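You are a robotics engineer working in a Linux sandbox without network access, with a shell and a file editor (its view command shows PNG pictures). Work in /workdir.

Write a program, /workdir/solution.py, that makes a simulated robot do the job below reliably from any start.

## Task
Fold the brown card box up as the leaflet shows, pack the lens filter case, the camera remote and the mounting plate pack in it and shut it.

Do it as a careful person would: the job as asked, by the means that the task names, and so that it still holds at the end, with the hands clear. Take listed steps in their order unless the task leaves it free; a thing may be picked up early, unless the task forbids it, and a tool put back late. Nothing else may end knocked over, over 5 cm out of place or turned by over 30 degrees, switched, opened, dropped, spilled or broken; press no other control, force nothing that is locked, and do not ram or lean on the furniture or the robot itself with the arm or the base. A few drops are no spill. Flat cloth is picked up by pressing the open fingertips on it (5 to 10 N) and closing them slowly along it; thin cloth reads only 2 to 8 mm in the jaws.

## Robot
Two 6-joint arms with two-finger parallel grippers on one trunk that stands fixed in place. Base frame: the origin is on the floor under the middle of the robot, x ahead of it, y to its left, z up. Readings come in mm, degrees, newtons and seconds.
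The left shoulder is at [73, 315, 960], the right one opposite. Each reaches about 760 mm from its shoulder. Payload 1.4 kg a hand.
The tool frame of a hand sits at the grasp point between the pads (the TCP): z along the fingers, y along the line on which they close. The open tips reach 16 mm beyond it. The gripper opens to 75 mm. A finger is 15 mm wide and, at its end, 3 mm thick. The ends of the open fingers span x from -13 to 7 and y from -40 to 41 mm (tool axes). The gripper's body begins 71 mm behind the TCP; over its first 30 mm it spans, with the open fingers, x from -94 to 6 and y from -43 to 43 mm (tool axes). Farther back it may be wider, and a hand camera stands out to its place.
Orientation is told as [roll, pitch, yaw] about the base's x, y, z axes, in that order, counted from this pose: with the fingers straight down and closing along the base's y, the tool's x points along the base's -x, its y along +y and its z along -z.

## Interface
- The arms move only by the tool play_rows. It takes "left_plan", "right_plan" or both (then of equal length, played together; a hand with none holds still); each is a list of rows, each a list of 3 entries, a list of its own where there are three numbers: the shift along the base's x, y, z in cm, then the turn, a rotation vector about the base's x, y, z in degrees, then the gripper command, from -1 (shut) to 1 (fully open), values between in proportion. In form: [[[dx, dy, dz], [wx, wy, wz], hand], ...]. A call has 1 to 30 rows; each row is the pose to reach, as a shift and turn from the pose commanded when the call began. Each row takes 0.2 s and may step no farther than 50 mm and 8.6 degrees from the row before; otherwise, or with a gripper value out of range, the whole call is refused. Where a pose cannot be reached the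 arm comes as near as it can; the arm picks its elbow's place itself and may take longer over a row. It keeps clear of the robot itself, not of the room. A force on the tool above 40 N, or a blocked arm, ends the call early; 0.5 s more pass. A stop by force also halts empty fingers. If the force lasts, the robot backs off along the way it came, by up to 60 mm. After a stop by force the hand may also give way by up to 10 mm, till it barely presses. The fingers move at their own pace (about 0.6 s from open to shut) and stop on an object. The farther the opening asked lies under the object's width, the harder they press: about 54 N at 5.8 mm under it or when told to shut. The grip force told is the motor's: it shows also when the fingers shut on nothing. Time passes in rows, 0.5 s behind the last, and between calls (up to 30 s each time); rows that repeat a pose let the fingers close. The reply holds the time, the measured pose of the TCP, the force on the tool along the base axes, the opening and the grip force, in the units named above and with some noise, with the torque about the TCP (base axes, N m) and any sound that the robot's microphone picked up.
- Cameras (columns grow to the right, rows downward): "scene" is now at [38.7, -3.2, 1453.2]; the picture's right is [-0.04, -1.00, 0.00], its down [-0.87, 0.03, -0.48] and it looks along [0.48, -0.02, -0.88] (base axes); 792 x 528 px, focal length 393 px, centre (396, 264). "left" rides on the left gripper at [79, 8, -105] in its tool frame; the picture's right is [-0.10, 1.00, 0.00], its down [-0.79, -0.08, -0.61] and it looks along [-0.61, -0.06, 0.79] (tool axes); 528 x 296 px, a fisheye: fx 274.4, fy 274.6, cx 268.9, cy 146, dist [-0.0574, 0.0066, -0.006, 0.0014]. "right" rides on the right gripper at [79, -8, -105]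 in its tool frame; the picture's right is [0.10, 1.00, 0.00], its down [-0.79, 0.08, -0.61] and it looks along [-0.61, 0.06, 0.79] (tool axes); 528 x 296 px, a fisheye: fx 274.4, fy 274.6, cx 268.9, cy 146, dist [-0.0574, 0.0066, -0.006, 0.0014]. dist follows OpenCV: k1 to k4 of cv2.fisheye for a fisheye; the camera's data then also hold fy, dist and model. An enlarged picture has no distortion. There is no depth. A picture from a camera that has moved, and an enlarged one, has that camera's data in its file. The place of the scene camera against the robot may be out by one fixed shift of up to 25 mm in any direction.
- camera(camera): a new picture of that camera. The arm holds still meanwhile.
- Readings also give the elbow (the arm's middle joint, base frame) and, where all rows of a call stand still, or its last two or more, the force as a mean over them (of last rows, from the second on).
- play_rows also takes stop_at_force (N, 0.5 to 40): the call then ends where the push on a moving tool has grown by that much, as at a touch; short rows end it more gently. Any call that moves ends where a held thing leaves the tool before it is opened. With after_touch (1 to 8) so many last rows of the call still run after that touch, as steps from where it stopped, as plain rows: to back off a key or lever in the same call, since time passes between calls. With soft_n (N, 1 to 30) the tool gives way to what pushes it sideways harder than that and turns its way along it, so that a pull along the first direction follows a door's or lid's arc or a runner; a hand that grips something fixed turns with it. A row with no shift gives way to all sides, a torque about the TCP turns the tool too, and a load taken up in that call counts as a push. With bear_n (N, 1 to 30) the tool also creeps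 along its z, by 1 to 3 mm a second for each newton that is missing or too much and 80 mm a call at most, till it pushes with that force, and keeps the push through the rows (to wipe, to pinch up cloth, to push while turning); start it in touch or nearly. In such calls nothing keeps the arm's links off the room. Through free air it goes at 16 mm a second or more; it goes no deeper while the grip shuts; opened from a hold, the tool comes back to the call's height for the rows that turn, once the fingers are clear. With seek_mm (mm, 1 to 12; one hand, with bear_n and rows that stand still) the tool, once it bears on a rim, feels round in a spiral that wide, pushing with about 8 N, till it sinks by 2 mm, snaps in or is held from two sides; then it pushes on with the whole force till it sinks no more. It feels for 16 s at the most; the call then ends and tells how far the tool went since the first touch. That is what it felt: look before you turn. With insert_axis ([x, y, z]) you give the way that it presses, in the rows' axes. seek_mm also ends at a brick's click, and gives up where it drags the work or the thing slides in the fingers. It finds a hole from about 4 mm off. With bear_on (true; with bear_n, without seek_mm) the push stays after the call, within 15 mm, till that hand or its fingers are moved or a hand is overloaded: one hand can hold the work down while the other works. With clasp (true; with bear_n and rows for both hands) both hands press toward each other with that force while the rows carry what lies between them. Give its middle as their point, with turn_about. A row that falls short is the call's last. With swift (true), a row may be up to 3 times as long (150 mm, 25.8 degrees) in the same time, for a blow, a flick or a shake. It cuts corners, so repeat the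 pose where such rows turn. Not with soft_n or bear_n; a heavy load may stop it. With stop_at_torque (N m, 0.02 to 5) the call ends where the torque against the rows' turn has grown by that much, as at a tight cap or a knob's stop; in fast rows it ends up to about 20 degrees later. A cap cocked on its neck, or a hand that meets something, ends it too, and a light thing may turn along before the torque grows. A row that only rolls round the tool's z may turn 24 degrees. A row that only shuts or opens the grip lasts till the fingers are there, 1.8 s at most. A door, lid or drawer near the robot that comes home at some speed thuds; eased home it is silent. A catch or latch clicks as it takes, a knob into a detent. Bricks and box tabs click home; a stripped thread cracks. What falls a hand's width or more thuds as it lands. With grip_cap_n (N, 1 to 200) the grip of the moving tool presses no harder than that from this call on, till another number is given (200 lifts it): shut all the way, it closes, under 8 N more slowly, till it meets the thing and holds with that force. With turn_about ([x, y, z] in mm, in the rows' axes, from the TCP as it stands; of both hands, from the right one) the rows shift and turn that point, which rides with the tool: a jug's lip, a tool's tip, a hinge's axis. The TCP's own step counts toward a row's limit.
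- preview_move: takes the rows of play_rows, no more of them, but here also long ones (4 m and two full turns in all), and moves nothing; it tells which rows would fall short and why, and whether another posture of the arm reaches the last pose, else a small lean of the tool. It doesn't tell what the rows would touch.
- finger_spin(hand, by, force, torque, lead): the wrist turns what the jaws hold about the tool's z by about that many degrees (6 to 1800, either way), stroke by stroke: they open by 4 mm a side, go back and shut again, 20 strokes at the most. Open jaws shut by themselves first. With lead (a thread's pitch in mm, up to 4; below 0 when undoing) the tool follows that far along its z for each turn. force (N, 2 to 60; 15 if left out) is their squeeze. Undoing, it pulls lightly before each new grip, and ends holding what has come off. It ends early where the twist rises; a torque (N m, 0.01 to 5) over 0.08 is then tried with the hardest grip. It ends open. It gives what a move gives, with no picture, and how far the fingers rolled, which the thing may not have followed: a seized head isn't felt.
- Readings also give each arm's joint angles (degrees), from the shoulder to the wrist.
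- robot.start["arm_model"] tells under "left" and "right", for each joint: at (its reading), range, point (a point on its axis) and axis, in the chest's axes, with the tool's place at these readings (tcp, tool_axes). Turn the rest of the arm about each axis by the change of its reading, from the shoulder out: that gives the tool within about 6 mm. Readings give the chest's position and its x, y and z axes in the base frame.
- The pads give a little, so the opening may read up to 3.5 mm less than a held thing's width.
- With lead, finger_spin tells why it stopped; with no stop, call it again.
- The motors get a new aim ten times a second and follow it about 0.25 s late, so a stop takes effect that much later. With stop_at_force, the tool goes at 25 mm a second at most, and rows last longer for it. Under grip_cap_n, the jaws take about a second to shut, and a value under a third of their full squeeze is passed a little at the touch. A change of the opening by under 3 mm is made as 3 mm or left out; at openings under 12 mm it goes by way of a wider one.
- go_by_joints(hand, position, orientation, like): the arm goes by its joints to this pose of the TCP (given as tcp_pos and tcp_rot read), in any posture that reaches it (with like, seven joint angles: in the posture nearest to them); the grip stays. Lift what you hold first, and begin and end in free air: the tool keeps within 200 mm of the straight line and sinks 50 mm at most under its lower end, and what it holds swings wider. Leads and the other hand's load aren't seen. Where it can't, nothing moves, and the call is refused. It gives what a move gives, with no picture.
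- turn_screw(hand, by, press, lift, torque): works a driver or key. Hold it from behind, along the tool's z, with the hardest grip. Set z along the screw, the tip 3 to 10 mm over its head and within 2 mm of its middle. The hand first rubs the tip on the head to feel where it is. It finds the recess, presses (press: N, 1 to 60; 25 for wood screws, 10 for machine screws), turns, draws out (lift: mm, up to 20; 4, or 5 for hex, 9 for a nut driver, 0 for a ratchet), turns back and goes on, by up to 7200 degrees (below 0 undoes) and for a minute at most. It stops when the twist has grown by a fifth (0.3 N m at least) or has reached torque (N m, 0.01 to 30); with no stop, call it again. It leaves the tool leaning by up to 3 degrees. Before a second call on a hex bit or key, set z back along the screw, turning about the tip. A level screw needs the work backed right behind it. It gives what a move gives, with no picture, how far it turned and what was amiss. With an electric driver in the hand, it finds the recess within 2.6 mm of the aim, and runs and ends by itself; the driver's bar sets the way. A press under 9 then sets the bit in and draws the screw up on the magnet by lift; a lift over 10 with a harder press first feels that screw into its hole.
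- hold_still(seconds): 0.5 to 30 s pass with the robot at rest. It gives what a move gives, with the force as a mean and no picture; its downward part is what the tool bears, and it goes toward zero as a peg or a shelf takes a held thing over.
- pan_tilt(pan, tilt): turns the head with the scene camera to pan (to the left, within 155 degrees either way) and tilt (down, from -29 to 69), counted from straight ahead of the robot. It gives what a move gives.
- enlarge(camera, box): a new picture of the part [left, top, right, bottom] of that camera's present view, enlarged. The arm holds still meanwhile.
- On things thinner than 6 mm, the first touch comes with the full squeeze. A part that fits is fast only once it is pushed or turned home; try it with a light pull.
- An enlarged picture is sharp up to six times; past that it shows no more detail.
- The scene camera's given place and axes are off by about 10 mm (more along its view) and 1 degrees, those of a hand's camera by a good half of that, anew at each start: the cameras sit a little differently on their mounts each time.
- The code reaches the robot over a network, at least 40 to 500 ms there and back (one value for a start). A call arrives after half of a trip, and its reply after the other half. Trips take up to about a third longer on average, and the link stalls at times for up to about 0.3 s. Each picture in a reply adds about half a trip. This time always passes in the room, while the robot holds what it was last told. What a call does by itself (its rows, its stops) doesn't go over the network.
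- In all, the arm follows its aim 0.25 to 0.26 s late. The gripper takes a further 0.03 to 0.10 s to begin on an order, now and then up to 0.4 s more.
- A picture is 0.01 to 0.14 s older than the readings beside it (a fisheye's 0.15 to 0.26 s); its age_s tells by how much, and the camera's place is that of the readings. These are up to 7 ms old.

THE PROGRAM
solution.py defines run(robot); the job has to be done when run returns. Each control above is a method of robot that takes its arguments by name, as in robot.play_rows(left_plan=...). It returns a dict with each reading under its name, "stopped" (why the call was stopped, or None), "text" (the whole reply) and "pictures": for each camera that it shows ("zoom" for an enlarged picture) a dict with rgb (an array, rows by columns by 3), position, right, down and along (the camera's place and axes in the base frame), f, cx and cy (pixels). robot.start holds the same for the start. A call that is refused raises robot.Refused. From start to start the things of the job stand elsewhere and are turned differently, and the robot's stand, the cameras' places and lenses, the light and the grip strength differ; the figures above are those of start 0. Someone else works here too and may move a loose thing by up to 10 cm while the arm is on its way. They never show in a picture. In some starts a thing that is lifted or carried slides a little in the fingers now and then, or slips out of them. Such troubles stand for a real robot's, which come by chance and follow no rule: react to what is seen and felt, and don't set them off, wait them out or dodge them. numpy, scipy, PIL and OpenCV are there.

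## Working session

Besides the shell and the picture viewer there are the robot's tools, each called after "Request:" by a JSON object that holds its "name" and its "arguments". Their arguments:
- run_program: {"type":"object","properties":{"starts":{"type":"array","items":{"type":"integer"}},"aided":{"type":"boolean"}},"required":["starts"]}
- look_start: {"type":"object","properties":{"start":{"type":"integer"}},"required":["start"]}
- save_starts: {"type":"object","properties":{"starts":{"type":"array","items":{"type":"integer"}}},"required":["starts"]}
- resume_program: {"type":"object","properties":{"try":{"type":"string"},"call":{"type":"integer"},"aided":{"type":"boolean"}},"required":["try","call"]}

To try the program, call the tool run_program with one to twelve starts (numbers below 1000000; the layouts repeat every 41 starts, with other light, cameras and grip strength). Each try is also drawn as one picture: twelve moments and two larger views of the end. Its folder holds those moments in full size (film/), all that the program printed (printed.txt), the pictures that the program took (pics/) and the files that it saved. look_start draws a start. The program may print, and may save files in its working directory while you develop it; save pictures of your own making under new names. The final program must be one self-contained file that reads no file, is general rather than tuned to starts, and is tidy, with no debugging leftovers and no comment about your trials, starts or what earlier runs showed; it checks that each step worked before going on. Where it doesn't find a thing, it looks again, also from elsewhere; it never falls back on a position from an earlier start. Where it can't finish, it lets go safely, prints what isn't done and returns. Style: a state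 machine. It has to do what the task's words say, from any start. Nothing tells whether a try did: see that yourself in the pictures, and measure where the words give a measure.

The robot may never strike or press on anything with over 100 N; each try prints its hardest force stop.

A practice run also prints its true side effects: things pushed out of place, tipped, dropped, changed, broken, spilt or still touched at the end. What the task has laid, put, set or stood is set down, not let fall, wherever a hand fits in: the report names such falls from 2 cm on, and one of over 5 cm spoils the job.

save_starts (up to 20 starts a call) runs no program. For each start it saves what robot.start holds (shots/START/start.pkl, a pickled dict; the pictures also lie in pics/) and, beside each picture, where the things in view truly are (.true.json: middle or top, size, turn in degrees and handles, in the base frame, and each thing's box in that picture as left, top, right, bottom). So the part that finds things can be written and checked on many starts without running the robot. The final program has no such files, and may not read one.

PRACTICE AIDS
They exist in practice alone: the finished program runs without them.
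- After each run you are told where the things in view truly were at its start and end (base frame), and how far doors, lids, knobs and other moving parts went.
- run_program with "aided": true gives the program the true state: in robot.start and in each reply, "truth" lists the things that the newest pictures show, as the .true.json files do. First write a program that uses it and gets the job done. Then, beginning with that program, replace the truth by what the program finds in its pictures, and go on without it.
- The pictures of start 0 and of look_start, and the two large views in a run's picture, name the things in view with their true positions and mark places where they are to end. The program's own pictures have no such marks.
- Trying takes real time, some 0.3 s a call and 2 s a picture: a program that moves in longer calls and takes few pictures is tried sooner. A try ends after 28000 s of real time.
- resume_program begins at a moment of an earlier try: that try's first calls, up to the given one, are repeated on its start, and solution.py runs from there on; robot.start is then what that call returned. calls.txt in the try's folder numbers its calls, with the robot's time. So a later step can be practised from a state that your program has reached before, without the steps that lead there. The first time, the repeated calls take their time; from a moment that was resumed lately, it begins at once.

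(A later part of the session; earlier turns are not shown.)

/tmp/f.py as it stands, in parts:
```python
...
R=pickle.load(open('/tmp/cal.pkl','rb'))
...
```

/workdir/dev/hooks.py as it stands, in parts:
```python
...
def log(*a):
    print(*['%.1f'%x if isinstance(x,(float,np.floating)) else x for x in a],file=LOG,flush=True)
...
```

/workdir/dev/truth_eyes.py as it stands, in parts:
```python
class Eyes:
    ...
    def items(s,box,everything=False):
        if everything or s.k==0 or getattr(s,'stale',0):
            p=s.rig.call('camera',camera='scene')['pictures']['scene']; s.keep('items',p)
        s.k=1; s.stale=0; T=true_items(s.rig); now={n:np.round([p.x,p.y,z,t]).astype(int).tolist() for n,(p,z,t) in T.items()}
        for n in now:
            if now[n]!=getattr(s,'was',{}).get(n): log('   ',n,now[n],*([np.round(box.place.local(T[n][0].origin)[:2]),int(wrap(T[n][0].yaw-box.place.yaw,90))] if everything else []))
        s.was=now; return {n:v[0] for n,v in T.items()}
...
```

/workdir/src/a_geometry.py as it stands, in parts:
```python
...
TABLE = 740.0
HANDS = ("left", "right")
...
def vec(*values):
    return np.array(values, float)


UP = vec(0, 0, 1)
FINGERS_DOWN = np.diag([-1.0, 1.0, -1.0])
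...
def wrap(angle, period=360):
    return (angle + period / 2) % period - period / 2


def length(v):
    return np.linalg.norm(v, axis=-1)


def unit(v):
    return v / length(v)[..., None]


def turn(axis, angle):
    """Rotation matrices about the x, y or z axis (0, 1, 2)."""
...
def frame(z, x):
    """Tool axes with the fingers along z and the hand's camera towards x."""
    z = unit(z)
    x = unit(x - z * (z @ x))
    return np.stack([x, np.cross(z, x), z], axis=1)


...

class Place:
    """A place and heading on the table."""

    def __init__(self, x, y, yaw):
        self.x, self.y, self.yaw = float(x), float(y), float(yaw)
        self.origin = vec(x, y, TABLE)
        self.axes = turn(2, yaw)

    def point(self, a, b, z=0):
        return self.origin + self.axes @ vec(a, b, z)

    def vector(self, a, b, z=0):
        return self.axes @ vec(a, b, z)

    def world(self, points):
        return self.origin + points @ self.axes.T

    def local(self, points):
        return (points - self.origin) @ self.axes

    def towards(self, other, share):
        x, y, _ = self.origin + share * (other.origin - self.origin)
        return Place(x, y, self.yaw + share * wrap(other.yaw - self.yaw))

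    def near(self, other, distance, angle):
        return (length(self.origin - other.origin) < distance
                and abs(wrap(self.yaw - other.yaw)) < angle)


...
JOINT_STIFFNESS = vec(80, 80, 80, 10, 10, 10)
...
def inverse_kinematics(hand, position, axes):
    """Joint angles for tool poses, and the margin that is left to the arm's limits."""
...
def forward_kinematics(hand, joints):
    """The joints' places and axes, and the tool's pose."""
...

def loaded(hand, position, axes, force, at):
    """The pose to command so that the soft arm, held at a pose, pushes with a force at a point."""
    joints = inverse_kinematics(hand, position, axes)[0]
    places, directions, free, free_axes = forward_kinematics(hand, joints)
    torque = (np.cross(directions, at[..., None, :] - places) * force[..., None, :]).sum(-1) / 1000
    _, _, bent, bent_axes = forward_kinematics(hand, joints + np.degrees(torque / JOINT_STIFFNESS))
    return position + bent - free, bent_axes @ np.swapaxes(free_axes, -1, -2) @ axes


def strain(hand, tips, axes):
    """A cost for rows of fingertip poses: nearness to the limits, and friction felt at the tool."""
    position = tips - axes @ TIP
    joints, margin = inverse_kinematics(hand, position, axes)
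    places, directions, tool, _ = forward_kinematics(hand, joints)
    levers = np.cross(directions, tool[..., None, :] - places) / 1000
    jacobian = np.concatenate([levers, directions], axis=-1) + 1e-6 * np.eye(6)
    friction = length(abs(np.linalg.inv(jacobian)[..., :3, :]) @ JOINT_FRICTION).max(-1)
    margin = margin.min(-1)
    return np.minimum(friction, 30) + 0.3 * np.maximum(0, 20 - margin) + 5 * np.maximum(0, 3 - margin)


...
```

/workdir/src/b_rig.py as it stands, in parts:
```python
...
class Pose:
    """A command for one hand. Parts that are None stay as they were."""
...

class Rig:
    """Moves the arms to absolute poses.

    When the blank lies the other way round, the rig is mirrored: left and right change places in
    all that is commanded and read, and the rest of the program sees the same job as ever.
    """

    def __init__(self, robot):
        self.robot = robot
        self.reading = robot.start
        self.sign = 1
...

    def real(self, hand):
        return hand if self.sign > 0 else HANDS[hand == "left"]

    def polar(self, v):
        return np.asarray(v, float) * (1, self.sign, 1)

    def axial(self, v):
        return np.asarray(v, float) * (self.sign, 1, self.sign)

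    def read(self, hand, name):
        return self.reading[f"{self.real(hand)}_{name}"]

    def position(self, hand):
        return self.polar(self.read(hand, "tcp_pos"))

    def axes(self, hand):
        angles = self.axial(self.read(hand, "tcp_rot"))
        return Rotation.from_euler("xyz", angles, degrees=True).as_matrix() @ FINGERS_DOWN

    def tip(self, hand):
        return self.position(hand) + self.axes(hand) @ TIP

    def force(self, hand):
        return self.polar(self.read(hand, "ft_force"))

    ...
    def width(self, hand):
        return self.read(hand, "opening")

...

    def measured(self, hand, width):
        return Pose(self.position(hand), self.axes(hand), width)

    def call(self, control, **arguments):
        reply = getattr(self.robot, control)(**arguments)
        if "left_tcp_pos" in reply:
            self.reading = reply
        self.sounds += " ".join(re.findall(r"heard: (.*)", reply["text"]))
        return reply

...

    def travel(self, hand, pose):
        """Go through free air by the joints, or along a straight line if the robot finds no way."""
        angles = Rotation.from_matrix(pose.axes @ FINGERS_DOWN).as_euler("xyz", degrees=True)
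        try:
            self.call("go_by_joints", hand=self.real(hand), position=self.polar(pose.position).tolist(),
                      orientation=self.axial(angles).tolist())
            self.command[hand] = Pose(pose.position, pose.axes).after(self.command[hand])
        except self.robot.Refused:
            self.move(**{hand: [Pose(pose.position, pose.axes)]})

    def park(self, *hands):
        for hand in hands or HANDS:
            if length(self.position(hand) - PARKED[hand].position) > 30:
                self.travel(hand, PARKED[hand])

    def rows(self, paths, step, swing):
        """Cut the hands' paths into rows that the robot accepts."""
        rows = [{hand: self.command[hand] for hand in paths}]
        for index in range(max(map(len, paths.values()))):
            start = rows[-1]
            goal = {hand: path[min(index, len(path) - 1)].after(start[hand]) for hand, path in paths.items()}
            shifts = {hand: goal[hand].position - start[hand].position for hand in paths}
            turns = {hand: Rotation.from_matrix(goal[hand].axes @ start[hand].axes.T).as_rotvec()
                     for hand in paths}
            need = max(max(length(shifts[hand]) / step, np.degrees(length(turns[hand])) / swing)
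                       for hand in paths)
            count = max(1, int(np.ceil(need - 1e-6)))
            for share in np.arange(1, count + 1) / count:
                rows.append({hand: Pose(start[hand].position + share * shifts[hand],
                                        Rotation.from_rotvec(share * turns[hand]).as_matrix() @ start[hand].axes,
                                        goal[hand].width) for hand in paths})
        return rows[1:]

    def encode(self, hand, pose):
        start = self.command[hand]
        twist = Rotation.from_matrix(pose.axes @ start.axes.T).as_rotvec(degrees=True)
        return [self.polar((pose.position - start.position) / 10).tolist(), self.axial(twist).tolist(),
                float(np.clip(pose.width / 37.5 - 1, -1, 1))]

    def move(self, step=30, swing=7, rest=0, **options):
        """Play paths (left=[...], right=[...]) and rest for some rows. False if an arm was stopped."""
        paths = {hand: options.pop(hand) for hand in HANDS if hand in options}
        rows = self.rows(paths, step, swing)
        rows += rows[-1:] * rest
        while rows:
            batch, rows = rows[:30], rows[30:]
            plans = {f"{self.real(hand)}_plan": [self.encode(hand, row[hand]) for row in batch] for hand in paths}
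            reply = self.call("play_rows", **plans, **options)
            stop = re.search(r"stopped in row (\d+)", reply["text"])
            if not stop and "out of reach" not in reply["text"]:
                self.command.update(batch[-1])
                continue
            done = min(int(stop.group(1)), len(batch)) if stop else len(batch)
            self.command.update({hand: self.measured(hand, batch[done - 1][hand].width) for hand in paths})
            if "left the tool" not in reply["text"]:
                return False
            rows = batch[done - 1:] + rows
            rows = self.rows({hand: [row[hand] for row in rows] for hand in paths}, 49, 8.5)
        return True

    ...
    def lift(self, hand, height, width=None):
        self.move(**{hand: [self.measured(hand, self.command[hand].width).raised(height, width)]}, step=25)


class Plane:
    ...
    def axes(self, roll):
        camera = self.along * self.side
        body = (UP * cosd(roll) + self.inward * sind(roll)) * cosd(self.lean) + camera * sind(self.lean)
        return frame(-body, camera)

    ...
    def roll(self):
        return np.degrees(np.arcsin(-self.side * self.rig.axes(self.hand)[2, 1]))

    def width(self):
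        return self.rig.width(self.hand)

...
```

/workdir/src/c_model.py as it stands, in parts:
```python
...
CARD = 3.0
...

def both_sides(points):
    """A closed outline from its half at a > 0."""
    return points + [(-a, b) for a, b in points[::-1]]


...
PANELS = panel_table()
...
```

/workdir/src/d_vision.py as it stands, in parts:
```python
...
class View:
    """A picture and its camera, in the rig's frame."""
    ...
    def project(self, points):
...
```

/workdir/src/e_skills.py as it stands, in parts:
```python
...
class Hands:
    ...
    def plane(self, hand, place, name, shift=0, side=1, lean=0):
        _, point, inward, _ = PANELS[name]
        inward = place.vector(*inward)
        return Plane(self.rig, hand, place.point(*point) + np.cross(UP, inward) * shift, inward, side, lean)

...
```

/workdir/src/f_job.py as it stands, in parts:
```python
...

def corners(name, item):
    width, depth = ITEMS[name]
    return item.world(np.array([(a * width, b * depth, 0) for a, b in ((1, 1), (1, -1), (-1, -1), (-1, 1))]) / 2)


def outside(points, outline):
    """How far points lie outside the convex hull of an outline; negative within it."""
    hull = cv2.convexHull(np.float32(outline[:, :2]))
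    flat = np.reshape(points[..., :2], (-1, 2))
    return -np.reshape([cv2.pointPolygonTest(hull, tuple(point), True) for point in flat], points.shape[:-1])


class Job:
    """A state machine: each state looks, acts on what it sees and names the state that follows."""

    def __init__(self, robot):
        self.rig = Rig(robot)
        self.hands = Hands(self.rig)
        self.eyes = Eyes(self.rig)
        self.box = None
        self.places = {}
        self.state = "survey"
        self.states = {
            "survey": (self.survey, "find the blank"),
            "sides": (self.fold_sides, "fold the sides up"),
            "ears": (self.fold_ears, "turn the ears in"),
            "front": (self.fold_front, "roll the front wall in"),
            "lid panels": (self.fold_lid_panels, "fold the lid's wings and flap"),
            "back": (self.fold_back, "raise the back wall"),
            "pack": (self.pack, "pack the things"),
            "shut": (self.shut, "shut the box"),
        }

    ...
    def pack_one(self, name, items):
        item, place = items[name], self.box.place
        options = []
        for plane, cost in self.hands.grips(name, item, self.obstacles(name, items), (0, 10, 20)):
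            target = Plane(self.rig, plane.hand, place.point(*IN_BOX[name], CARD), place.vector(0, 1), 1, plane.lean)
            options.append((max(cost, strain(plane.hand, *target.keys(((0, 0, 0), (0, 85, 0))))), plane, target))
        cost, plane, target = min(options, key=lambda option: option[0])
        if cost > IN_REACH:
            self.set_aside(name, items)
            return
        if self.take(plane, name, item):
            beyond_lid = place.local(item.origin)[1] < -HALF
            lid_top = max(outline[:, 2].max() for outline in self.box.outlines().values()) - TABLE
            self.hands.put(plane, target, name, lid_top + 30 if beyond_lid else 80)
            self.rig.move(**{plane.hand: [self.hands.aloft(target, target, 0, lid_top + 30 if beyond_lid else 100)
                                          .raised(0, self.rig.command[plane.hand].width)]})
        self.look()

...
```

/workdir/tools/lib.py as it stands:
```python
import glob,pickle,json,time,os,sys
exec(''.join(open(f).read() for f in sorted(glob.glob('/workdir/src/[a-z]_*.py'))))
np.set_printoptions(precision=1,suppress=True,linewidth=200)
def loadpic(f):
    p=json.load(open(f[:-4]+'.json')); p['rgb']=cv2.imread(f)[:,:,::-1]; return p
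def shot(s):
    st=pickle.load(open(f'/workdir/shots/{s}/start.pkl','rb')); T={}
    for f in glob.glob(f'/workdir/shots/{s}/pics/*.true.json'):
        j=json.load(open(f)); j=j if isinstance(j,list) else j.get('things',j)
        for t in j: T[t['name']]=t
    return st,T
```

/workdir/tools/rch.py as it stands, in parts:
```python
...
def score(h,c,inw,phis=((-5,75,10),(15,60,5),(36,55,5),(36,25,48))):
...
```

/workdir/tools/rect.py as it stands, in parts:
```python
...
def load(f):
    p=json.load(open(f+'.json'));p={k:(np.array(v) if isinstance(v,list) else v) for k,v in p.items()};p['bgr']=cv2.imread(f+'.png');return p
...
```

View /workdir/view/a.png

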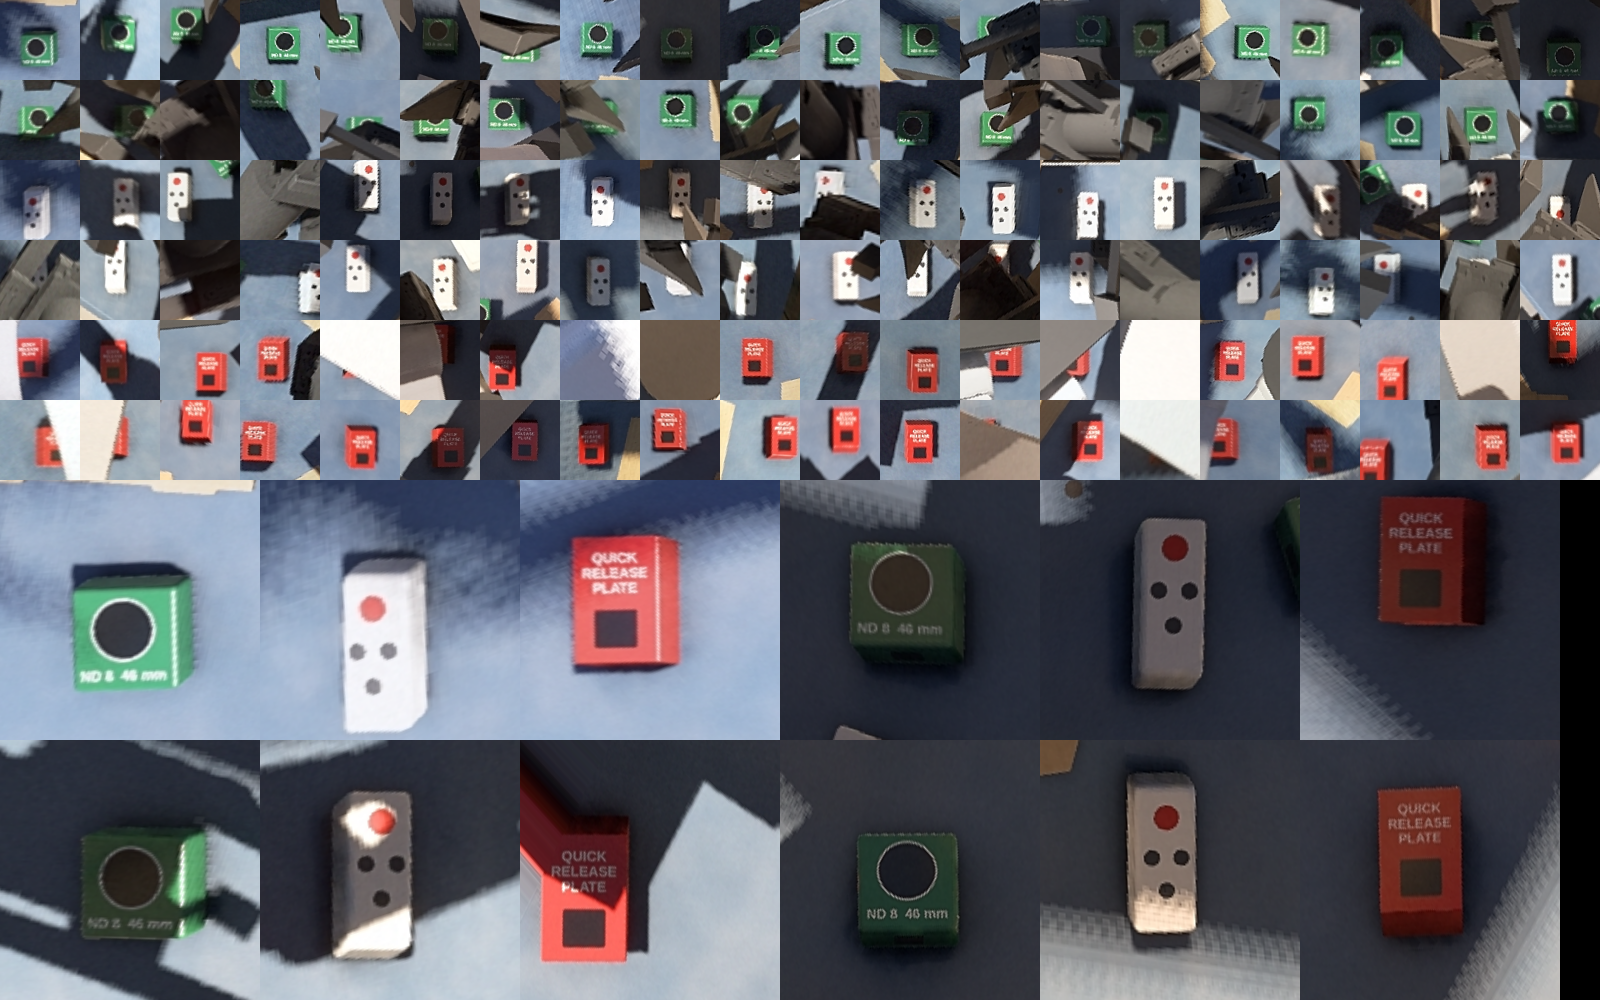

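```bash
cd /workdir && cat > /tmp/h.py <<'E'
exec(open('/tmp/f.py').read().split("if __name__")[0])
ims=[]; M={}
for s in(14,8,5):
    d=pickle.load(open(f'runs/076_start{s}/cal.pkl','rb'))
    for h in HANDS:
        shots=[x for x in R[s]['shots'] if x['hand']==h and x['q']>.6 and x['n']>25]
        x=optimize.least_squares(resid,np.zeros(24),args=(shots,h,'gs'),loss='soft_l1',f_scale=2).x
        S=[x for x in d['shots'] if x['hand']==h and x['width']>70]; Vs=[View(x['pic'],1) for x in S]
        G=np.mean([np.minimum(sum(np.hypot(*np.gradient(m)) for m in(V.light,V.warmth)),.12) for V in Vs],0)
        V=Vs[0]; sh=S[0]; V.position=sh['axes'].T@(V.position-sh['pos']); V.axes=sh['axes'].T@V.axes; M[s,h]=(G,V.position.copy(),V.axes.copy(),x[6:12],sh['width'],sh['pic'])
        V.position=V.position+x[6:9]; V.axes=Rotation.from_rotvec(np.radians(x[9:12])).as_matrix()@V.axes
        im=cv2.cvtColor(cv2.resize(np.uint8(G[70:296,60:470]*2100),None,fx=2,fy=2,interpolation=cv2.INTER_CUBIC),cv2.COLOR_GRAY2BGR)
        for y in(-1,1):
            for xx,z,t in((7,16,0),(-7,16,0),(-27,-4,0),(-47,-24,0),(7,-2,7),(7,-11,10),(7,-26,17),(7,-39,23),(7,-24,0)):
                p=V.project(vec(xx,y*(sh['width']/2+t),z)[None])[0]-(60,70); cv2.circle(im,tuple(np.int32(p*2+1)),2,(0,0,255),-1)
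        ims.append(im)
pickle.dump(M,open('/tmp/fing.pkl','wb'))
cv2.imwrite('view/a.png',np.vstack([np.hstack(ims[i:i+2]) for i in(0,2,4)]))
E
python3 /tmp/h.py
```

```text
(no output)
```

View /workdir/view/a.png

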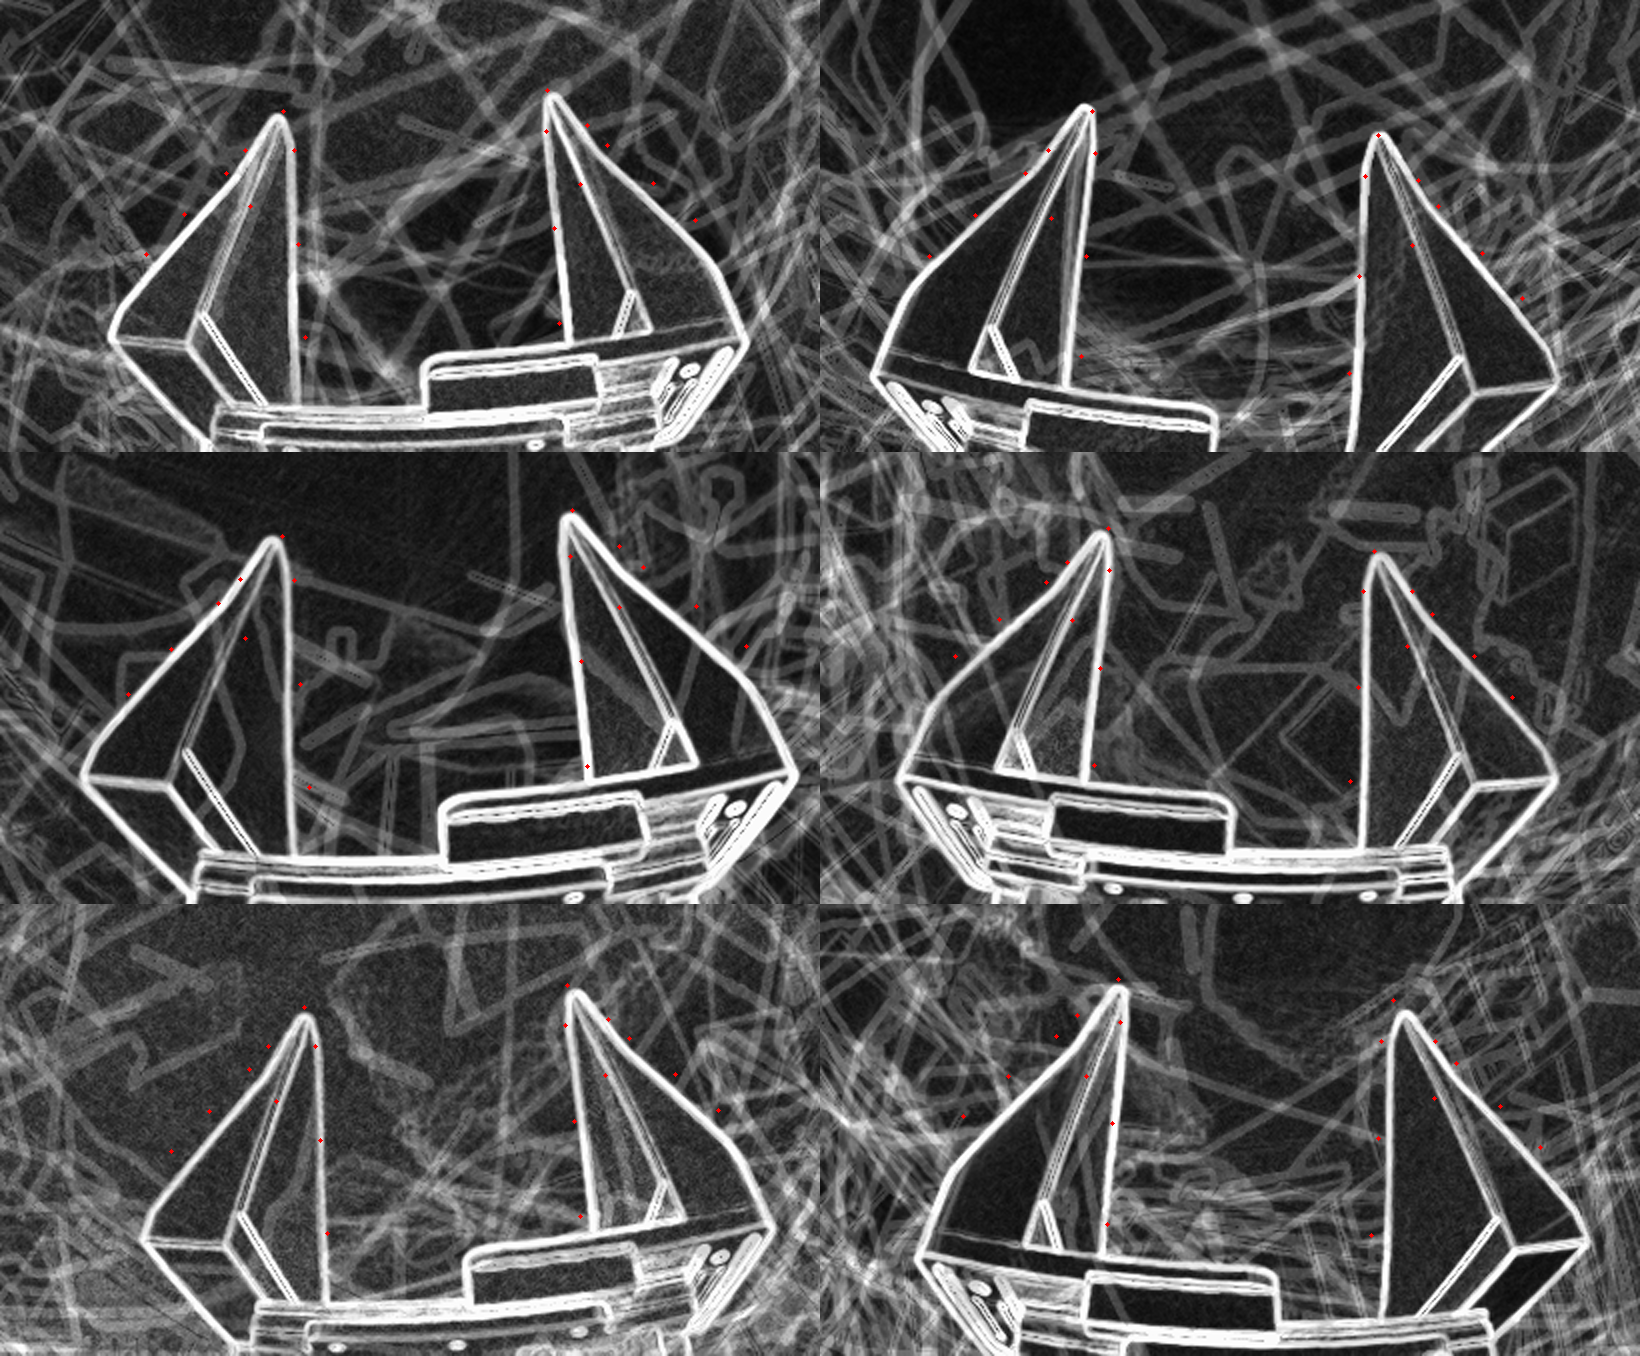

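```bash
cd /workdir && cat > /tmp/h2.py <<'E'
exec(open('/workdir/tools/lib.py').read())
M=pickle.load(open('/tmp/fing.pkl','rb'))
def tmpl(y):
    pts=[(y[0],0,14-0*y[0]),(-20,0,y[1]),(-45,0,y[2])]; inner=[np.array(a)+(np.array(b)-np.array(a))*s for a,b in((pts[1],pts[2]),) for s in np.linspace(-.4,1,8)]
    outer=[(7,t,z) for t,z in zip(y[3:7],(8,-2,-14,-26))]; o2=[np.array(a)+(np.array(b)-np.array(a))*s for a,b in zip(outer,outer[1:]) for s in(0,.5)]+[outer[-1]]
    return np.array(inner+o2+[(y[0],1.5,15.5)]*3,float)
def sc(k,t,T):
    G,p,a,m,w,pic=M[k]; V=VV[k]; V.position=p+t; P=np.concatenate([(T+(0,w/2,0))*(1,s,1) for s in(1,-1)])
    px=V.project(P); return ndimage.map_coordinates(GG[k],px[:,::-1].T,order=1).mean()*10
VV={};GG={}
for k,(G,p,a,m,w,pic) in M.items():
    V=View(pic,1); V.axes=Rotation.from_rotvec(np.radians(m[3:])).as_matrix()@a; VV[k]=V; GG[k]=cv2.GaussianBlur(G,(0,0),1.2)
y=vec(5,3,-22,3.5,6,11,16); ts={k:M[k][3][:3].copy() for k in M}
for it in range(5):
    for k in M:
        g=np.mgrid[-4:4.1:1,-4:4.1:1,-4:4.1:1].reshape(3,-1).T+ts[k]; T=tmpl(y); t=max(g,key=lambda t:sc(k,t,T))
        ts[k]=optimize.minimize(lambda t:-sc(k,t,T),t,method='Nelder-Mead',options=dict(initial_simplex=t+np.r_[np.zeros((1,3)),np.eye(3)])).x
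    d=np.array([ts[k]-M[k][3][:3] for k in M]); print(y,d.mean(0),d.std(0),np.mean([sc(k,ts[k],tmpl(y)) for k in M]))
    if it<4:
        for k in M: ts[k]=ts[k]-d.mean(0)
        y=optimize.minimize(lambda y:-sum(sc(k,ts[k],tmpl(y)) for k in M),y,method='Powell',bounds=[(v-4,v+4) for v in y]).x
print(d); print(np.array([M[k][3][:3] for k in M])); print(tmpl(y))
E
python3 /tmp/h2.py
```

```text
[  5.    3.  -22.    3.5   6.   11.   16. ] [-0.   0.1  9.1] [0.8 1.3 1.8] 0.8770899
[  4.7  -1.  -26.    2.7   4.5   7.1  12. ] [-1.   0.   2.5] [0.9 1.3 1.4] 0.9364133
[  4.8  -3.2 -30.    2.7   4.5   7.   12. ] [-0.5  0.1  1.3] [0.9 1.3 1.4] 0.9657679
[  5.   -3.5 -34.    2.7   4.4   7.   12. ] [-0.3  0.1  0.6] [1.  1.3 1.7] 0.98346025
[  5.   -3.5 -38.    2.7   4.5   7.   12. ] [-0.2  0.1  0.5] [0.9 1.3 1.5] 1.0084887
[[-0.2  0.1  0.9]
 [-1.5  0.9 -1.2]
 [ 0.4  2.3 -1.4]
 [-1.2 -0.3  1.9]
 [ 1.  -1.2  0.3]
 [ 0.5 -1.3  2.6]]
[[ 7.4  1.1 -8.4]
 [ 5.   1.5  4.9]
 [-5.2 -2.4  0.6]
 [ 3.3 -0.5 -8.5]
 [ 7.5 -5.7 -9.6]
 [ 0.6 -6.3 -4.2]]
[[-10.    0.   10.3]
 [-15.    0.    3.4]
 [-20.    0.   -3.5]
 [-25.    0.  -10.4]
 [-30.    0.  -17.3]
 [-35.    0.  -24.2]
 [-40.    0.  -31.1]
 [-45.    0.  -38. ]
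 [  7.    2.7   8. ]
 [  7.    3.6   3. ]
 [  7.    4.5  -2. ]
 [  7.    5.8  -8. ]
 [  7.    7.  -14. ]
 [  7.    9.5 -20. ]
 [  7.   12.  -26. ]
 [  5.    1.5  15.5]
 [  5.    1.5  15.5]
 [  5.    1.5  15.5]]
```

```bash
cd /workdir && cp -r src /tmp/src_old && python3 - <<'E'
import re
s=open('src/b_rig.py').read()
s=s.replace('''class Rig:
    """Moves the arms to absolute poses.
''','''class Arm:
    """How the true angles of an arm's joints differ from those that its motors tell."""

    def __init__(self, hand, offsets=0.0, gains=1.0):
        self.hand, self.offsets, self.gains = hand, offsets, gains

    def true(self, pose):
        joints = inverse_kinematics(self.hand, pose.position, pose.axes)[0]
        position, axes = moved(self.hand, pose.position, pose.axes, joints, self.gains * joints + self.offsets)
        return Pose(position, axes, pose.width)

    def told(self, pose):
        return Arm(self.hand, -self.offsets / self.gains, 1 / self.gains).true(pose)


class Rig:
    """Moves the arms to true, absolute poses.
''')
a=s.index('    def __init__(self, robot):'); b=s.index('    def real(self, hand):')
s=s[:a]+'''    def __init__(self, robot):
        self.robot = robot
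        self.reading = robot.start
        self.sign = 1
        self.sounds = ""
        self.arms = {hand: Arm(hand) for hand in HANDS}
        self.sent = {hand: self.told(hand, self.width(hand)) for hand in HANDS}

    def mirror(self):
        self.sign = -self.sign
        flip = np.diag([1.0, -1.0, 1.0])
        self.sent = {other: Pose(flip @ pose.position, flip @ pose.axes @ flip, pose.width)
                     for other, pose in zip(HANDS[::-1], map(self.sent.get, HANDS))}

'''+s[b:]
a=s.index('    def position(self, hand):'); b=s.index('    def tip(self, hand):')
s=s[:a]+'''    def told(self, hand, width=None):
        angles = self.axial(self.read(hand, "tcp_rot"))
        axes = Rotation.from_euler("xyz", angles, degrees=True).as_matrix() @ FINGERS_DOWN
        return Pose(self.polar(self.read(hand, "tcp_pos")), axes, width)

    def measured(self, hand, width=None):
        return self.arms[hand].true(self.told(hand, width))

    def command(self, hand):
        return self.arms[hand].true(self.sent[hand])

    def position(self, hand):
        return self.measured(hand).position

    def axes(self, hand):
        return self.measured(hand).axes

'''+s[b:]
s=s.replace('''    def measured(self, hand, width):
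        return Pose(self.position(hand), self.axes(hand), width)

''','')
a=s.index('    def travel(self, hand, pose):'); b=s.index('    def park(')
s=s[:a]+'''    def travel(self, hand, pose):
        """Go through free air by the joints, or along a straight line if the robot finds no way."""
        goal = self.arms[hand].told(Pose(pose.position, pose.axes, self.sent[hand].width))
        angles = Rotation.from_matrix(goal.axes @ FINGERS_DOWN).as_euler("xyz", degrees=True)
        try:
            self.call("go_by_joints", hand=self.real(hand), position=self.polar(goal.position).tolist(),
                      orientation=self.axial(angles).tolist())
            self.sent[hand] = goal
        except self.robot.Refused:
            self.move(**{hand: [Pose(pose.position, pose.axes)]})

'''+s[b:]
s=s.replace('''        rows = [{hand: self.command[hand] for hand in paths}]
        for index in range(max(map(len, paths.values()))):
            start = rows[-1]
            goal = {hand: path[min(index, len(path) - 1)].after(start[hand]) for hand, path in paths.items()}
''','''        rows = [{hand: self.sent[hand] for hand in paths}]
        for index in range(max(map(len, paths.values()))):
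            start, goal = rows[-1], {hand: path[min(index, len(path) - 1)] for hand, path in paths.items()}
''')
s=s.replace("        start = self.command[hand]\n        twist","        start = self.sent[hand]\n        twist")
s=s.replace('''        paths = {hand: options.pop(hand) for hand in HANDS if hand in options}
''','''        paths = {hand: [] for hand in HANDS if hand in options}
        for hand, path in paths.items():
            former = self.command(hand)
            for pose in options.pop(hand):
                former = pose.after(former)
                path.append(self.arms[hand].told(former))
''')
s=s.replace("self.command.update(batch[-1])","self.sent.update(batch[-1])").replace("self.command.update({hand: self.measured(hand, batch","self.sent.update({hand: self.told(hand, batch")
s=s.replace("self.command[hand].width","self.sent[hand].width").replace("self.command[hand]","self.command(hand)")
open('src/b_rig.py','w').write(s)
s=open('src/a_geometry.py').read()
a=s.index('def loaded('); b=s.index('def strain(')
s=s[:a]+'''def moved(hand, position, axes, joints, other_joints):
    """What becomes of tool poses when their joints take other angles."""
    _, _, before, before_axes = forward_kinematics(hand, joints)
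    _, _, after, after_axes = forward_kinematics(hand, other_joints)
    return position + after - before, after_axes @ np.swapaxes(before_axes, -1, -2) @ axes


def loaded(hand, position, axes, force, at):
    """The pose to command so that the soft arm, held at a pose, pushes with a force at a point."""
    joints = inverse_kinematics(hand, position, axes)[0]
    places, directions, _, _ = forward_kinematics(hand, joints)
    torque = (np.cross(directions, at[..., None, :] - places) * force[..., None, :]).sum(-1) / 1000
    return moved(hand, position, axes, joints, joints + np.degrees(torque / JOINT_STIFFNESS))


'''+s[b:]
s=s.replace('''class Place:
''','''def rotation(degrees):
    return Rotation.from_rotvec(degrees, degrees=True).as_matrix()


def grid(*ranges):
    """All combinations of values, one in each row."""
    return np.stack(np.meshgrid(*ranges, indexing="ij"), axis=-1).reshape(-1, len(ranges))


class Place:
''')
s=s.replace('''    def towards(self, other, share):''','''    def shifted(self, x, y, yaw):
        return Place(self.x + x, self.y + y, self.yaw + yaw)

    def towards(self, other, share):''')
open('src/a_geometry.py','w').write(s)
s=open('src/f_job.py').read().replace("self.rig.command[plane.hand].width","self.rig.sent[plane.hand].width"); open('src/f_job.py','w').write(s)
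E
grep -n "command\[" src/*.py
cat > src/d_vision.py <<'E'


# ---------------------------------------------------------------------------------------------
# Pictures
# ---------------------------------------------------------------------------------------------

class View:
    """A picture and its camera, in the rig's frame."""

    def __init__(self, picture, sign):
        flip = vec(1, sign, 1)
        colours = np.log(cv2.GaussianBlur(np.float32(picture["rgb"][:, ::sign]), (0, 0), 0.7) + 8)
        red, green, blue = np.moveaxis(colours, -1, 0)
        self.light = colours.mean(axis=-1)
        self.warmth, self.redness, self.greenness = red - blue, red - green, green - (red + blue) / 2
        self.size = vec(*red.shape[::-1])
        self.position = flip * picture["position"]
        self.axes = np.stack([sign * flip * picture["right"], flip * picture["down"], flip * picture["along"]], axis=1)
        self.focal = picture["f"]
        self.centre = vec(picture["cx"] if sign > 0 else self.size[0] - picture["cx"], picture["cy"]) - 0.5
        self.fisheye = picture.get("dist")

    def project(self, points):
        local = (points - self.position) @ self.axes
        flat, depth = local[..., :2], local[..., 2]
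        if self.fisheye is None:
            return self.centre + self.focal * flat / np.maximum(depth, 1)[..., None]
        radius = length(flat) + 1e-9
        angle = np.minimum(np.arctan2(radius, depth), 1.5)
        bent = angle * np.polyval([*self.fisheye[::-1], 1], angle**2)
        return self.centre + self.focal * flat * (bent / radius)[..., None]

    def shows(self, points):
        """Whether points lie in the picture and, for a hand's camera, clear of its shut fingers."""
        pixels = self.project(points)
        inside = ((pixels > 1) & (pixels < self.size - 2)).all(axis=-1)
        if self.fisheye is not None:
            across, down = np.moveaxis((pixels - self.centre) / self.focal, -1, 0)
            inside &= (np.hypot(across, down) < 0.98) & (abs(across) > np.minimum(down + 0.29, 0.65))
        return inside

    def sample(self, image, points):
        pixels = np.float32(self.project(points))
        rows = pixels.reshape(-1, pixels.shape[-2], 2)
        values = cv2.remap(image, rows, None, cv2.INTER_LINEAR, borderMode=cv2.BORDER_REPLICATE)
        return values.reshape(pixels.shape[:-1])

    def pixel_size(self, point):
        return length(point - self.position) / self.focal

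    def silhouette(self, solids):
        """A mask of convex solids that are given by their corners."""
        mask = np.zeros(self.light.shape, np.uint8)
        for corners in solids:
            cv2.fillConvexPoly(mask, cv2.convexHull(np.int32(16 * self.project(corners))), 1, shift=4)
        return mask


def disc(radius):
    return cv2.getStructuringElement(cv2.MORPH_ELLIPSE, (2 * round(radius) + 1,) * 2)


def covered(image, mask):
    return cv2.mean(image, mask)[0] * cv2.countNonZero(mask)


def contrast(image, mask, width):
    """Half the step of an image across the outline of a mask."""
    return (cv2.mean(image, mask - cv2.erode(mask, disc(width)))[0]
            - cv2.mean(image, cv2.dilate(mask, disc(width)) - mask)[0]) / 2


def best_place(score, place, step, turning):
    """The place near a given one that scores highest."""
    simplex = np.vstack([np.zeros(3), np.diag([step, step, turning])])
    result = optimize.minimize(lambda shift: -score(place.shifted(*shift)), simplex[0], method="Nelder-Mead",
                               options={"initial_simplex": simplex, "xatol": 0.15, "fatol": np.inf, "maxfev": 150})
    return place.shifted(*result.x)


CELL = 3.0
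GROUND = grid(np.arange(120, 900, CELL), np.arange(-810, 810, CELL), [TABLE]).reshape(260, 540, 3)


def ground_cells(points):
    return (points[..., :2] - GROUND[0, 0, :2]) / CELL


def ground_mask(outlines, margin):
    mask = np.zeros(GROUND.shape[:2], np.uint8)
    for outline in outlines:
        cv2.fillConvexPoly(mask, cv2.convexHull(np.int32(np.round(ground_cells(outline)[:, ::-1]))), 1)
    return cv2.dilate(mask, disc(margin / CELL))


# ---------------------------------------------------------------------------------------------
# The flat blank, and the cameras and arms measured against it
# ---------------------------------------------------------------------------------------------

def cut_edges(spacing):
    """Points along the blank's outline, the way outward from each, and the panel that each is on."""
    outlines = [np.array([(a, b, 0) for a, b in panel[3]], float) for panel in PANELS.values()]
    rows = []
    for index, outline in enumerate(outlines):
        for start, end in zip(outline, np.roll(outline, -1, axis=0)):
            out = np.cross(unit(end - start), UP)
            out *= np.sign(out @ (start - outline.mean(axis=0)))
            count = round(length(end - start) / spacing)
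            rows += [(start + (end - start) * (step + 0.5) / count, out, index) for step in range(count)]
    points, outs, panels = map(np.array, zip(*rows))
    free = np.min([outside(points + 7 * outs, outline) for outline in outlines], axis=0) > 0
    return points[free], outs[free], panels[free]


EDGE_POINTS, EDGE_OUTS, EDGE_PANELS = cut_edges(6)
FLUTED = (abs(EDGE_OUTS[:, 0]) > 0.6) & np.isin(EDGE_PANELS, [
    index for index, name in enumerate(PANELS) if name.startswith(("near", "far"))])


def find_blank(view):
    """The place at which the flat blank's outline fits the picture best, and how well (0 to 1)."""
    warmth = view.sample(view.warmth, GROUND)
    places, scores = [], []
    for yaw in range(-75, 76, 3):
        kernel = np.zeros((281, 281), np.float32)
        for offset in (-14, -9, -4, 4, 9, 14):
            cells = np.int32(np.round((EDGE_POINTS + offset * EDGE_OUTS) @ turn(2, yaw).T / CELL)) + 140
            np.add.at(kernel, (cells[:, 0], cells[:, 1]), -np.sign(offset) / (3 * len(cells)))
        _, score, _, (column, row) = cv2.minMaxLoc(cv2.filter2D(warmth, -1, kernel))
        places.append(Place(*GROUND[row, column, :2], yaw))
        scores.append(score)
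    return places[np.argmax(scores)], max(scores)


def card_colours(view, place):
    """The warmth of the card and of the table, taken on both sides of the flat blank's outline."""
    shown = view.shows(place.world(EDGE_POINTS))
    inside, beyond = (view.sample(view.warmth, place.world(EDGE_POINTS + offset * EDGE_OUTS))[shown]
                      for offset in (-10, 10))
    return np.percentile(inside, 60), np.percentile(beyond, 40)


def card_map(view, card, table):
    """From 1 on brown card to -1 on the table."""
    return np.float32(np.clip((view.warmth - (card + table) / 2) / (0.35 * max(card - table, 0.3)), -1, 1))


def match_outline(view, place, reach):
    """Points of the blank's outline, the way across it, how far that way the picture has it, and how clearly."""
    points, outs = place.world(EDGE_POINTS), EDGE_OUTS @ place.axes.T
    points[:, 2] += CARD * (((points - view.position) * outs).sum(-1) > 0)
    shown = view.shows(points)
    points, outs = points[shown], outs[shown]
    across = unit(np.cross(points - view.position, np.cross(outs, UP)))
    across *= np.sign((across * outs).sum(-1))[:, None]
    step = max(0.5, reach / 12)
    offsets = step * np.arange(-round(reach / step) - 4, round(reach / step) + 5)
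    card = card_map(view, *card_colours(view, place))
    profiles = view.sample(card, points[:, None] + across[:, None] * offsets[:, None])
    drops = ndimage.correlate1d(profiles, vec(1, 1.5, 1.5, 1, 0, -1, -1.5, -1.5, -1) / 10, axis=1)[:, 3:-3]
    best = 1 + np.argmax(drops[:, 1:-1] - 0.2 * abs(offsets[4:-4]) / reach, axis=1)
    before, peak, after = (drops[np.arange(len(best)), best + k] for k in (-1, 0, 1))
    fraction = np.clip((after - before) / (2 * np.maximum(2 * peak - before - after, 1e-3)), -0.5, 0.5)
    return points, across, offsets[best + 3] + step * fraction, np.clip(2 * peak - 0.3, 0, 1)


def locate_camera(view, place, reach, spread):
    """Move a view's camera so that it sees the flat blank where the picture shows it.

    Gives the covariance of the camera's shift and turn, and the share of the outline that fits.
    """
    position, axes = view.position, view.axes
    prior, change = np.diag(np.repeat(spread, 3) ** -2.0), np.zeros(6)
    for reach in np.geomspace(reach, 3, 8):
        if view.shows(place.world(EDGE_POINTS)).sum() < 20:
            return np.linalg.inv(prior), 0.0
        points, across, offsets, clarity = match_outline(view, place, reach)
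        slopes = -np.hstack([across, np.radians(np.cross(points - view.position, across))])
        step = np.zeros(6)
        for _ in range(4):
            misses = offsets - slopes @ step
            weights = clarity / (1 + (misses / (reach / 4 + 0.3))**2)**2 / 1.5**2
            information = slopes.T @ (weights[:, None] * slopes) + prior
            step = np.linalg.solve(information, slopes.T @ (weights * offsets) - prior @ change)
        change += step
        view.position, view.axes = position + change[:3], rotation(change[3:]) @ axes
    return np.linalg.inv(information), np.mean((clarity > 0.3) & (abs(misses) < 1.5))


class HandCamera:
    """Pictures of the flat blank from one hand. They show how its arm and its camera's mount are off."""

    SPREAD = np.concatenate([(1.5, 2, 2, 3, 3, 3), [1.5] * 6, [5] * 3, [0.6] * 3])
    MIDDLE = vec(0, 20, 90, 70, 0, 0)

    def __init__(self, hand, views, poses):
        self.hand, self.views = hand, views
        self.tool = Pose(np.array([pose.position for pose in poses]), np.array([pose.axes for pose in poses]))
        self.offset = np.mean([(view.position - pose.position) @ pose.axes for view, pose in zip(views, poses)], axis=0)
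        self.mount = poses[0].axes.T @ views[0].axes
        self.errors = np.zeros(len(self.SPREAD))
        self.weights, self.fits = None, None

    def arm(self, errors):
        return Arm(self.hand, errors[:6] - errors[6:12] * self.MIDDLE / 100, 1 + errors[6:12] / 100)

    def camera(self, told, errors):
        tool = self.arm(errors).true(told)
        return tool.position + tool.axes @ (self.offset + errors[12:15]), tool.axes @ rotation(errors[15:]) @ self.mount

    def locate(self, place, reach, spread):
        self.weights, self.fits = [], []
        for view, view.position, view.axes in zip(self.views, *self.camera(self.tool, self.errors)):
            covariance, fit = locate_camera(view, place, reach, spread)
            covariance += np.diag(np.repeat((1, 0.2), 3) ** 2)
            self.weights.append((fit > 0.5) * np.linalg.inv(np.linalg.cholesky(covariance)))
            self.fits.append(fit > 0.5)

    def misses(self, errors, place, other_place):
        """How far the cameras, carried from one place of the blank to another, lie from where the arm has them."""
        position, axes = self.camera(self.tool, errors)
        seen = place.world(other_place.local(position)) - [view.position for view in self.views]
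        turns = place.axes @ other_place.axes.T @ axes @ [view.axes.T for view in self.views]
        misses = np.hstack([seen, Rotation.from_matrix(turns).as_rotvec(degrees=True)])
        return np.concatenate([np.einsum("nij,nj->ni", self.weights, misses).ravel(), errors / self.SPREAD])


def calibrate_arms(cameras, first_place):
    """Fit the errors of both arms to their pictures, and give the blank's place that goes with them."""
    place, values = first_place, np.zeros(3 + 2 * len(HandCamera.SPREAD))

    def misses(values):
        parts = [camera.misses(errors, place, first_place.shifted(*values[:3]))
                 for camera, errors in zip(cameras, np.split(values[3:], 2))]
        return np.concatenate(parts + [values[:3] / (15, 15, 1.5)])

    for reach, spread in ((45, (25, 4)), (24, (15, 4)), (10, (15, 4))):
        for camera in cameras:
            camera.locate(place, reach, spread)
        values = optimize.least_squares(misses, values, loss="cauchy", f_scale=2.5, max_nfev=25).x
        place = first_place.shifted(*values[:3])
        for camera, camera.errors in zip(cameras, np.split(values[3:], 2)):
            pass
    return place
E
python3 - <<'E'
s=open('/workdir/src/f_job.py').read()
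a=s.index('def corners(name'); b=s.index('class Job:')
blk=s[a:b]; s=s[:a]+s[b:]; open('/workdir/src/f_job.py','w').write(s)
o=blk[blk.index('def outside'):]; c=blk[:blk.index('def outside')]
g=open('/workdir/src/a_geometry.py').read().replace('class Place:\n',o+'class Place:\n'); open('/workdir/src/a_geometry.py','w').write(g)
m=open('/workdir/src/c_model.py').read().replace('def both_sides',c+'def both_sides'); open('/workdir/src/c_model.py','w').write(m)
v=open('/workdir/src/d_vision.py').read().replace('''        for camera, camera.errors in zip(cameras, np.split(values[3:], 2)):
            pass
''','''        for camera, errors in zip(cameras, np.split(values[3:], 2)):
            camera.errors = errors
''').replace('''        for view, view.position, view.axes in zip(self.views, *self.camera(self.tool, self.errors)):
''','''        for view, position, axes in zip(self.views, *self.camera(self.tool, self.errors)):
            view.position, view.axes = position, axes
'''); open('/workdir/src/d_vision.py','w').write(v)
E
cat > /tmp/t1.py <<'E'
exec(open('/workdir/tools/lib.py').read())
t=time.time()
for s in range(40):
    st,T=shot(s); r=[find_blank(View(st['pictures']['scene'],g)) for g in(1,-1)]; k=int(r[1][1]>r[0][1]); P=r[k][0]; b=T['brown card box']; g=1-2*k
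    V=View(st['pictures']['scene'],g); c,fit=locate_camera(V,P,20,(25,1.5))
    print(s,g,'%.2f %.2f'%(r[k][1],r[1-k][1]),np.round([P.x-b['centre'][0],P.y*g-b['centre'][1],wrap(P.yaw*g-b['yaw']-(180 if g>0 else 0))]).astype(int),'%.2f'%fit,end=' | ' if s%3<2 else '\n')
print(time.time()-t)
E
python3 /tmp/t1.py
```

```text
0 1 0.20 0.18 [ 3 21 -2] 0.50 | 1 1 0.20 0.15 [-5 -7  1] 0.50 | 2 1 0.29 0.20 [ 7 30  1] 0.67
3 1 0.25 0.18 [  8 -13  -1] 0.63 | 4 1 0.29 0.22 [ 4 -1 -1] 0.78 | 5 1 0.29 0.22 [4 3 1] 0.62
6 1 0.21 0.17 [-18 -11   0] 0.65 | 7 1 0.41 0.23 [0 7 0] 0.61 | 8 -1 0.44 0.27 [-1  1  0] 0.69
9 1 0.36 0.22 [ 9 -5 -1] 0.74 | 10 1 0.17 0.14 [19 -9  1] 0.43 | 11 1 0.25 0.17 [ 6  6 -1] 0.71
12 1 0.33 0.20 [-2  6  0] 0.63 | 13 1 0.39 0.24 [  8 -20  -1] 0.47 | 14 1 0.25 0.19 [ 14 -20  -1] 0.55
15 1 0.39 0.24 [ 9 16 -3] 0.67 | 16 1 0.18 0.16 [  6 -22   0] 0.71 | 17 1 0.23 0.15 [ 37 -16  -1] 0.50
18 1 0.19 0.13 [-4 -2  0] 0.34 | 19 1 0.23 0.19 [ 36 -21   0] 0.63 | 20 1 0.33 0.22 [ -4 -21   0] 0.69
21 1 0.18 0.13 [ 20 -10  -1] 0.60 | 22 1 0.16 0.15 [17  2 -1] 0.48 | 23 1 0.24 0.19 [ 34 -17   0] 0.74
24 1 0.37 0.26 [ 15 -14  -1] 0.64 | 25 1 0.26 0.18 [ -4 -14   1] 0.79 | 26 1 0.31 0.21 [19  5 -1] 0.70
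27 1 0.34 0.21 [ 7 -8  2] 0.76 | 28 1 0.18 0.15 [24  1  2] 0.52 | 29 1 0.18 0.14 [ 20 -19   1] 0.50
30 1 0.24 0.19 [  2 -13   1] 0.66 | 31 1 0.22 0.16 [13 14  1] 0.57 | 32 1 0.18 0.14 [ -1 -16   1] 0.58
33 1 0.26 0.16 [ 6 -8  1] 0.61 | 34 1 0.33 0.23 [ 14 -13  -3] 0.63 | 35 1 0.29 0.21 [ 23 -10   1] 0.61
36 1 0.40 0.24 [ 15 -17  -1] 0.74 | 37 -1 0.25 0.24 [-321  215 -167] 0.17 | 38 1 0.26 0.18 [17  3  2] 0.77
39 1 0.32 0.22 [12 -2 -1] 0.50 | 34.16274929046631
```

```bash
cd /workdir && cat > /tmp/t2.py <<'E'
exec(open('/workdir/tools/lib.py').read())
ims=[]
for s in (37,22,18,10,13,28):
    st,T=shot(s); p=st['pictures']['scene']; V=View(p,1); rgb=np.float32(p['rgb'])
    ims.append(np.hstack([np.stack([V.sample(np.ascontiguousarray(rgb[...,c]),GROUND) for c in(2,1,0)],-1),np.repeat(np.clip(128+V.sample(V.warmth,GROUND)*200,0,255)[...,None],3,-1)])[::-1,::-1])
cv2.imwrite('view/a.png',np.vstack(ims).astype(np.uint8))
E
python3 /tmp/t2.py
```

```text
(no output)
```

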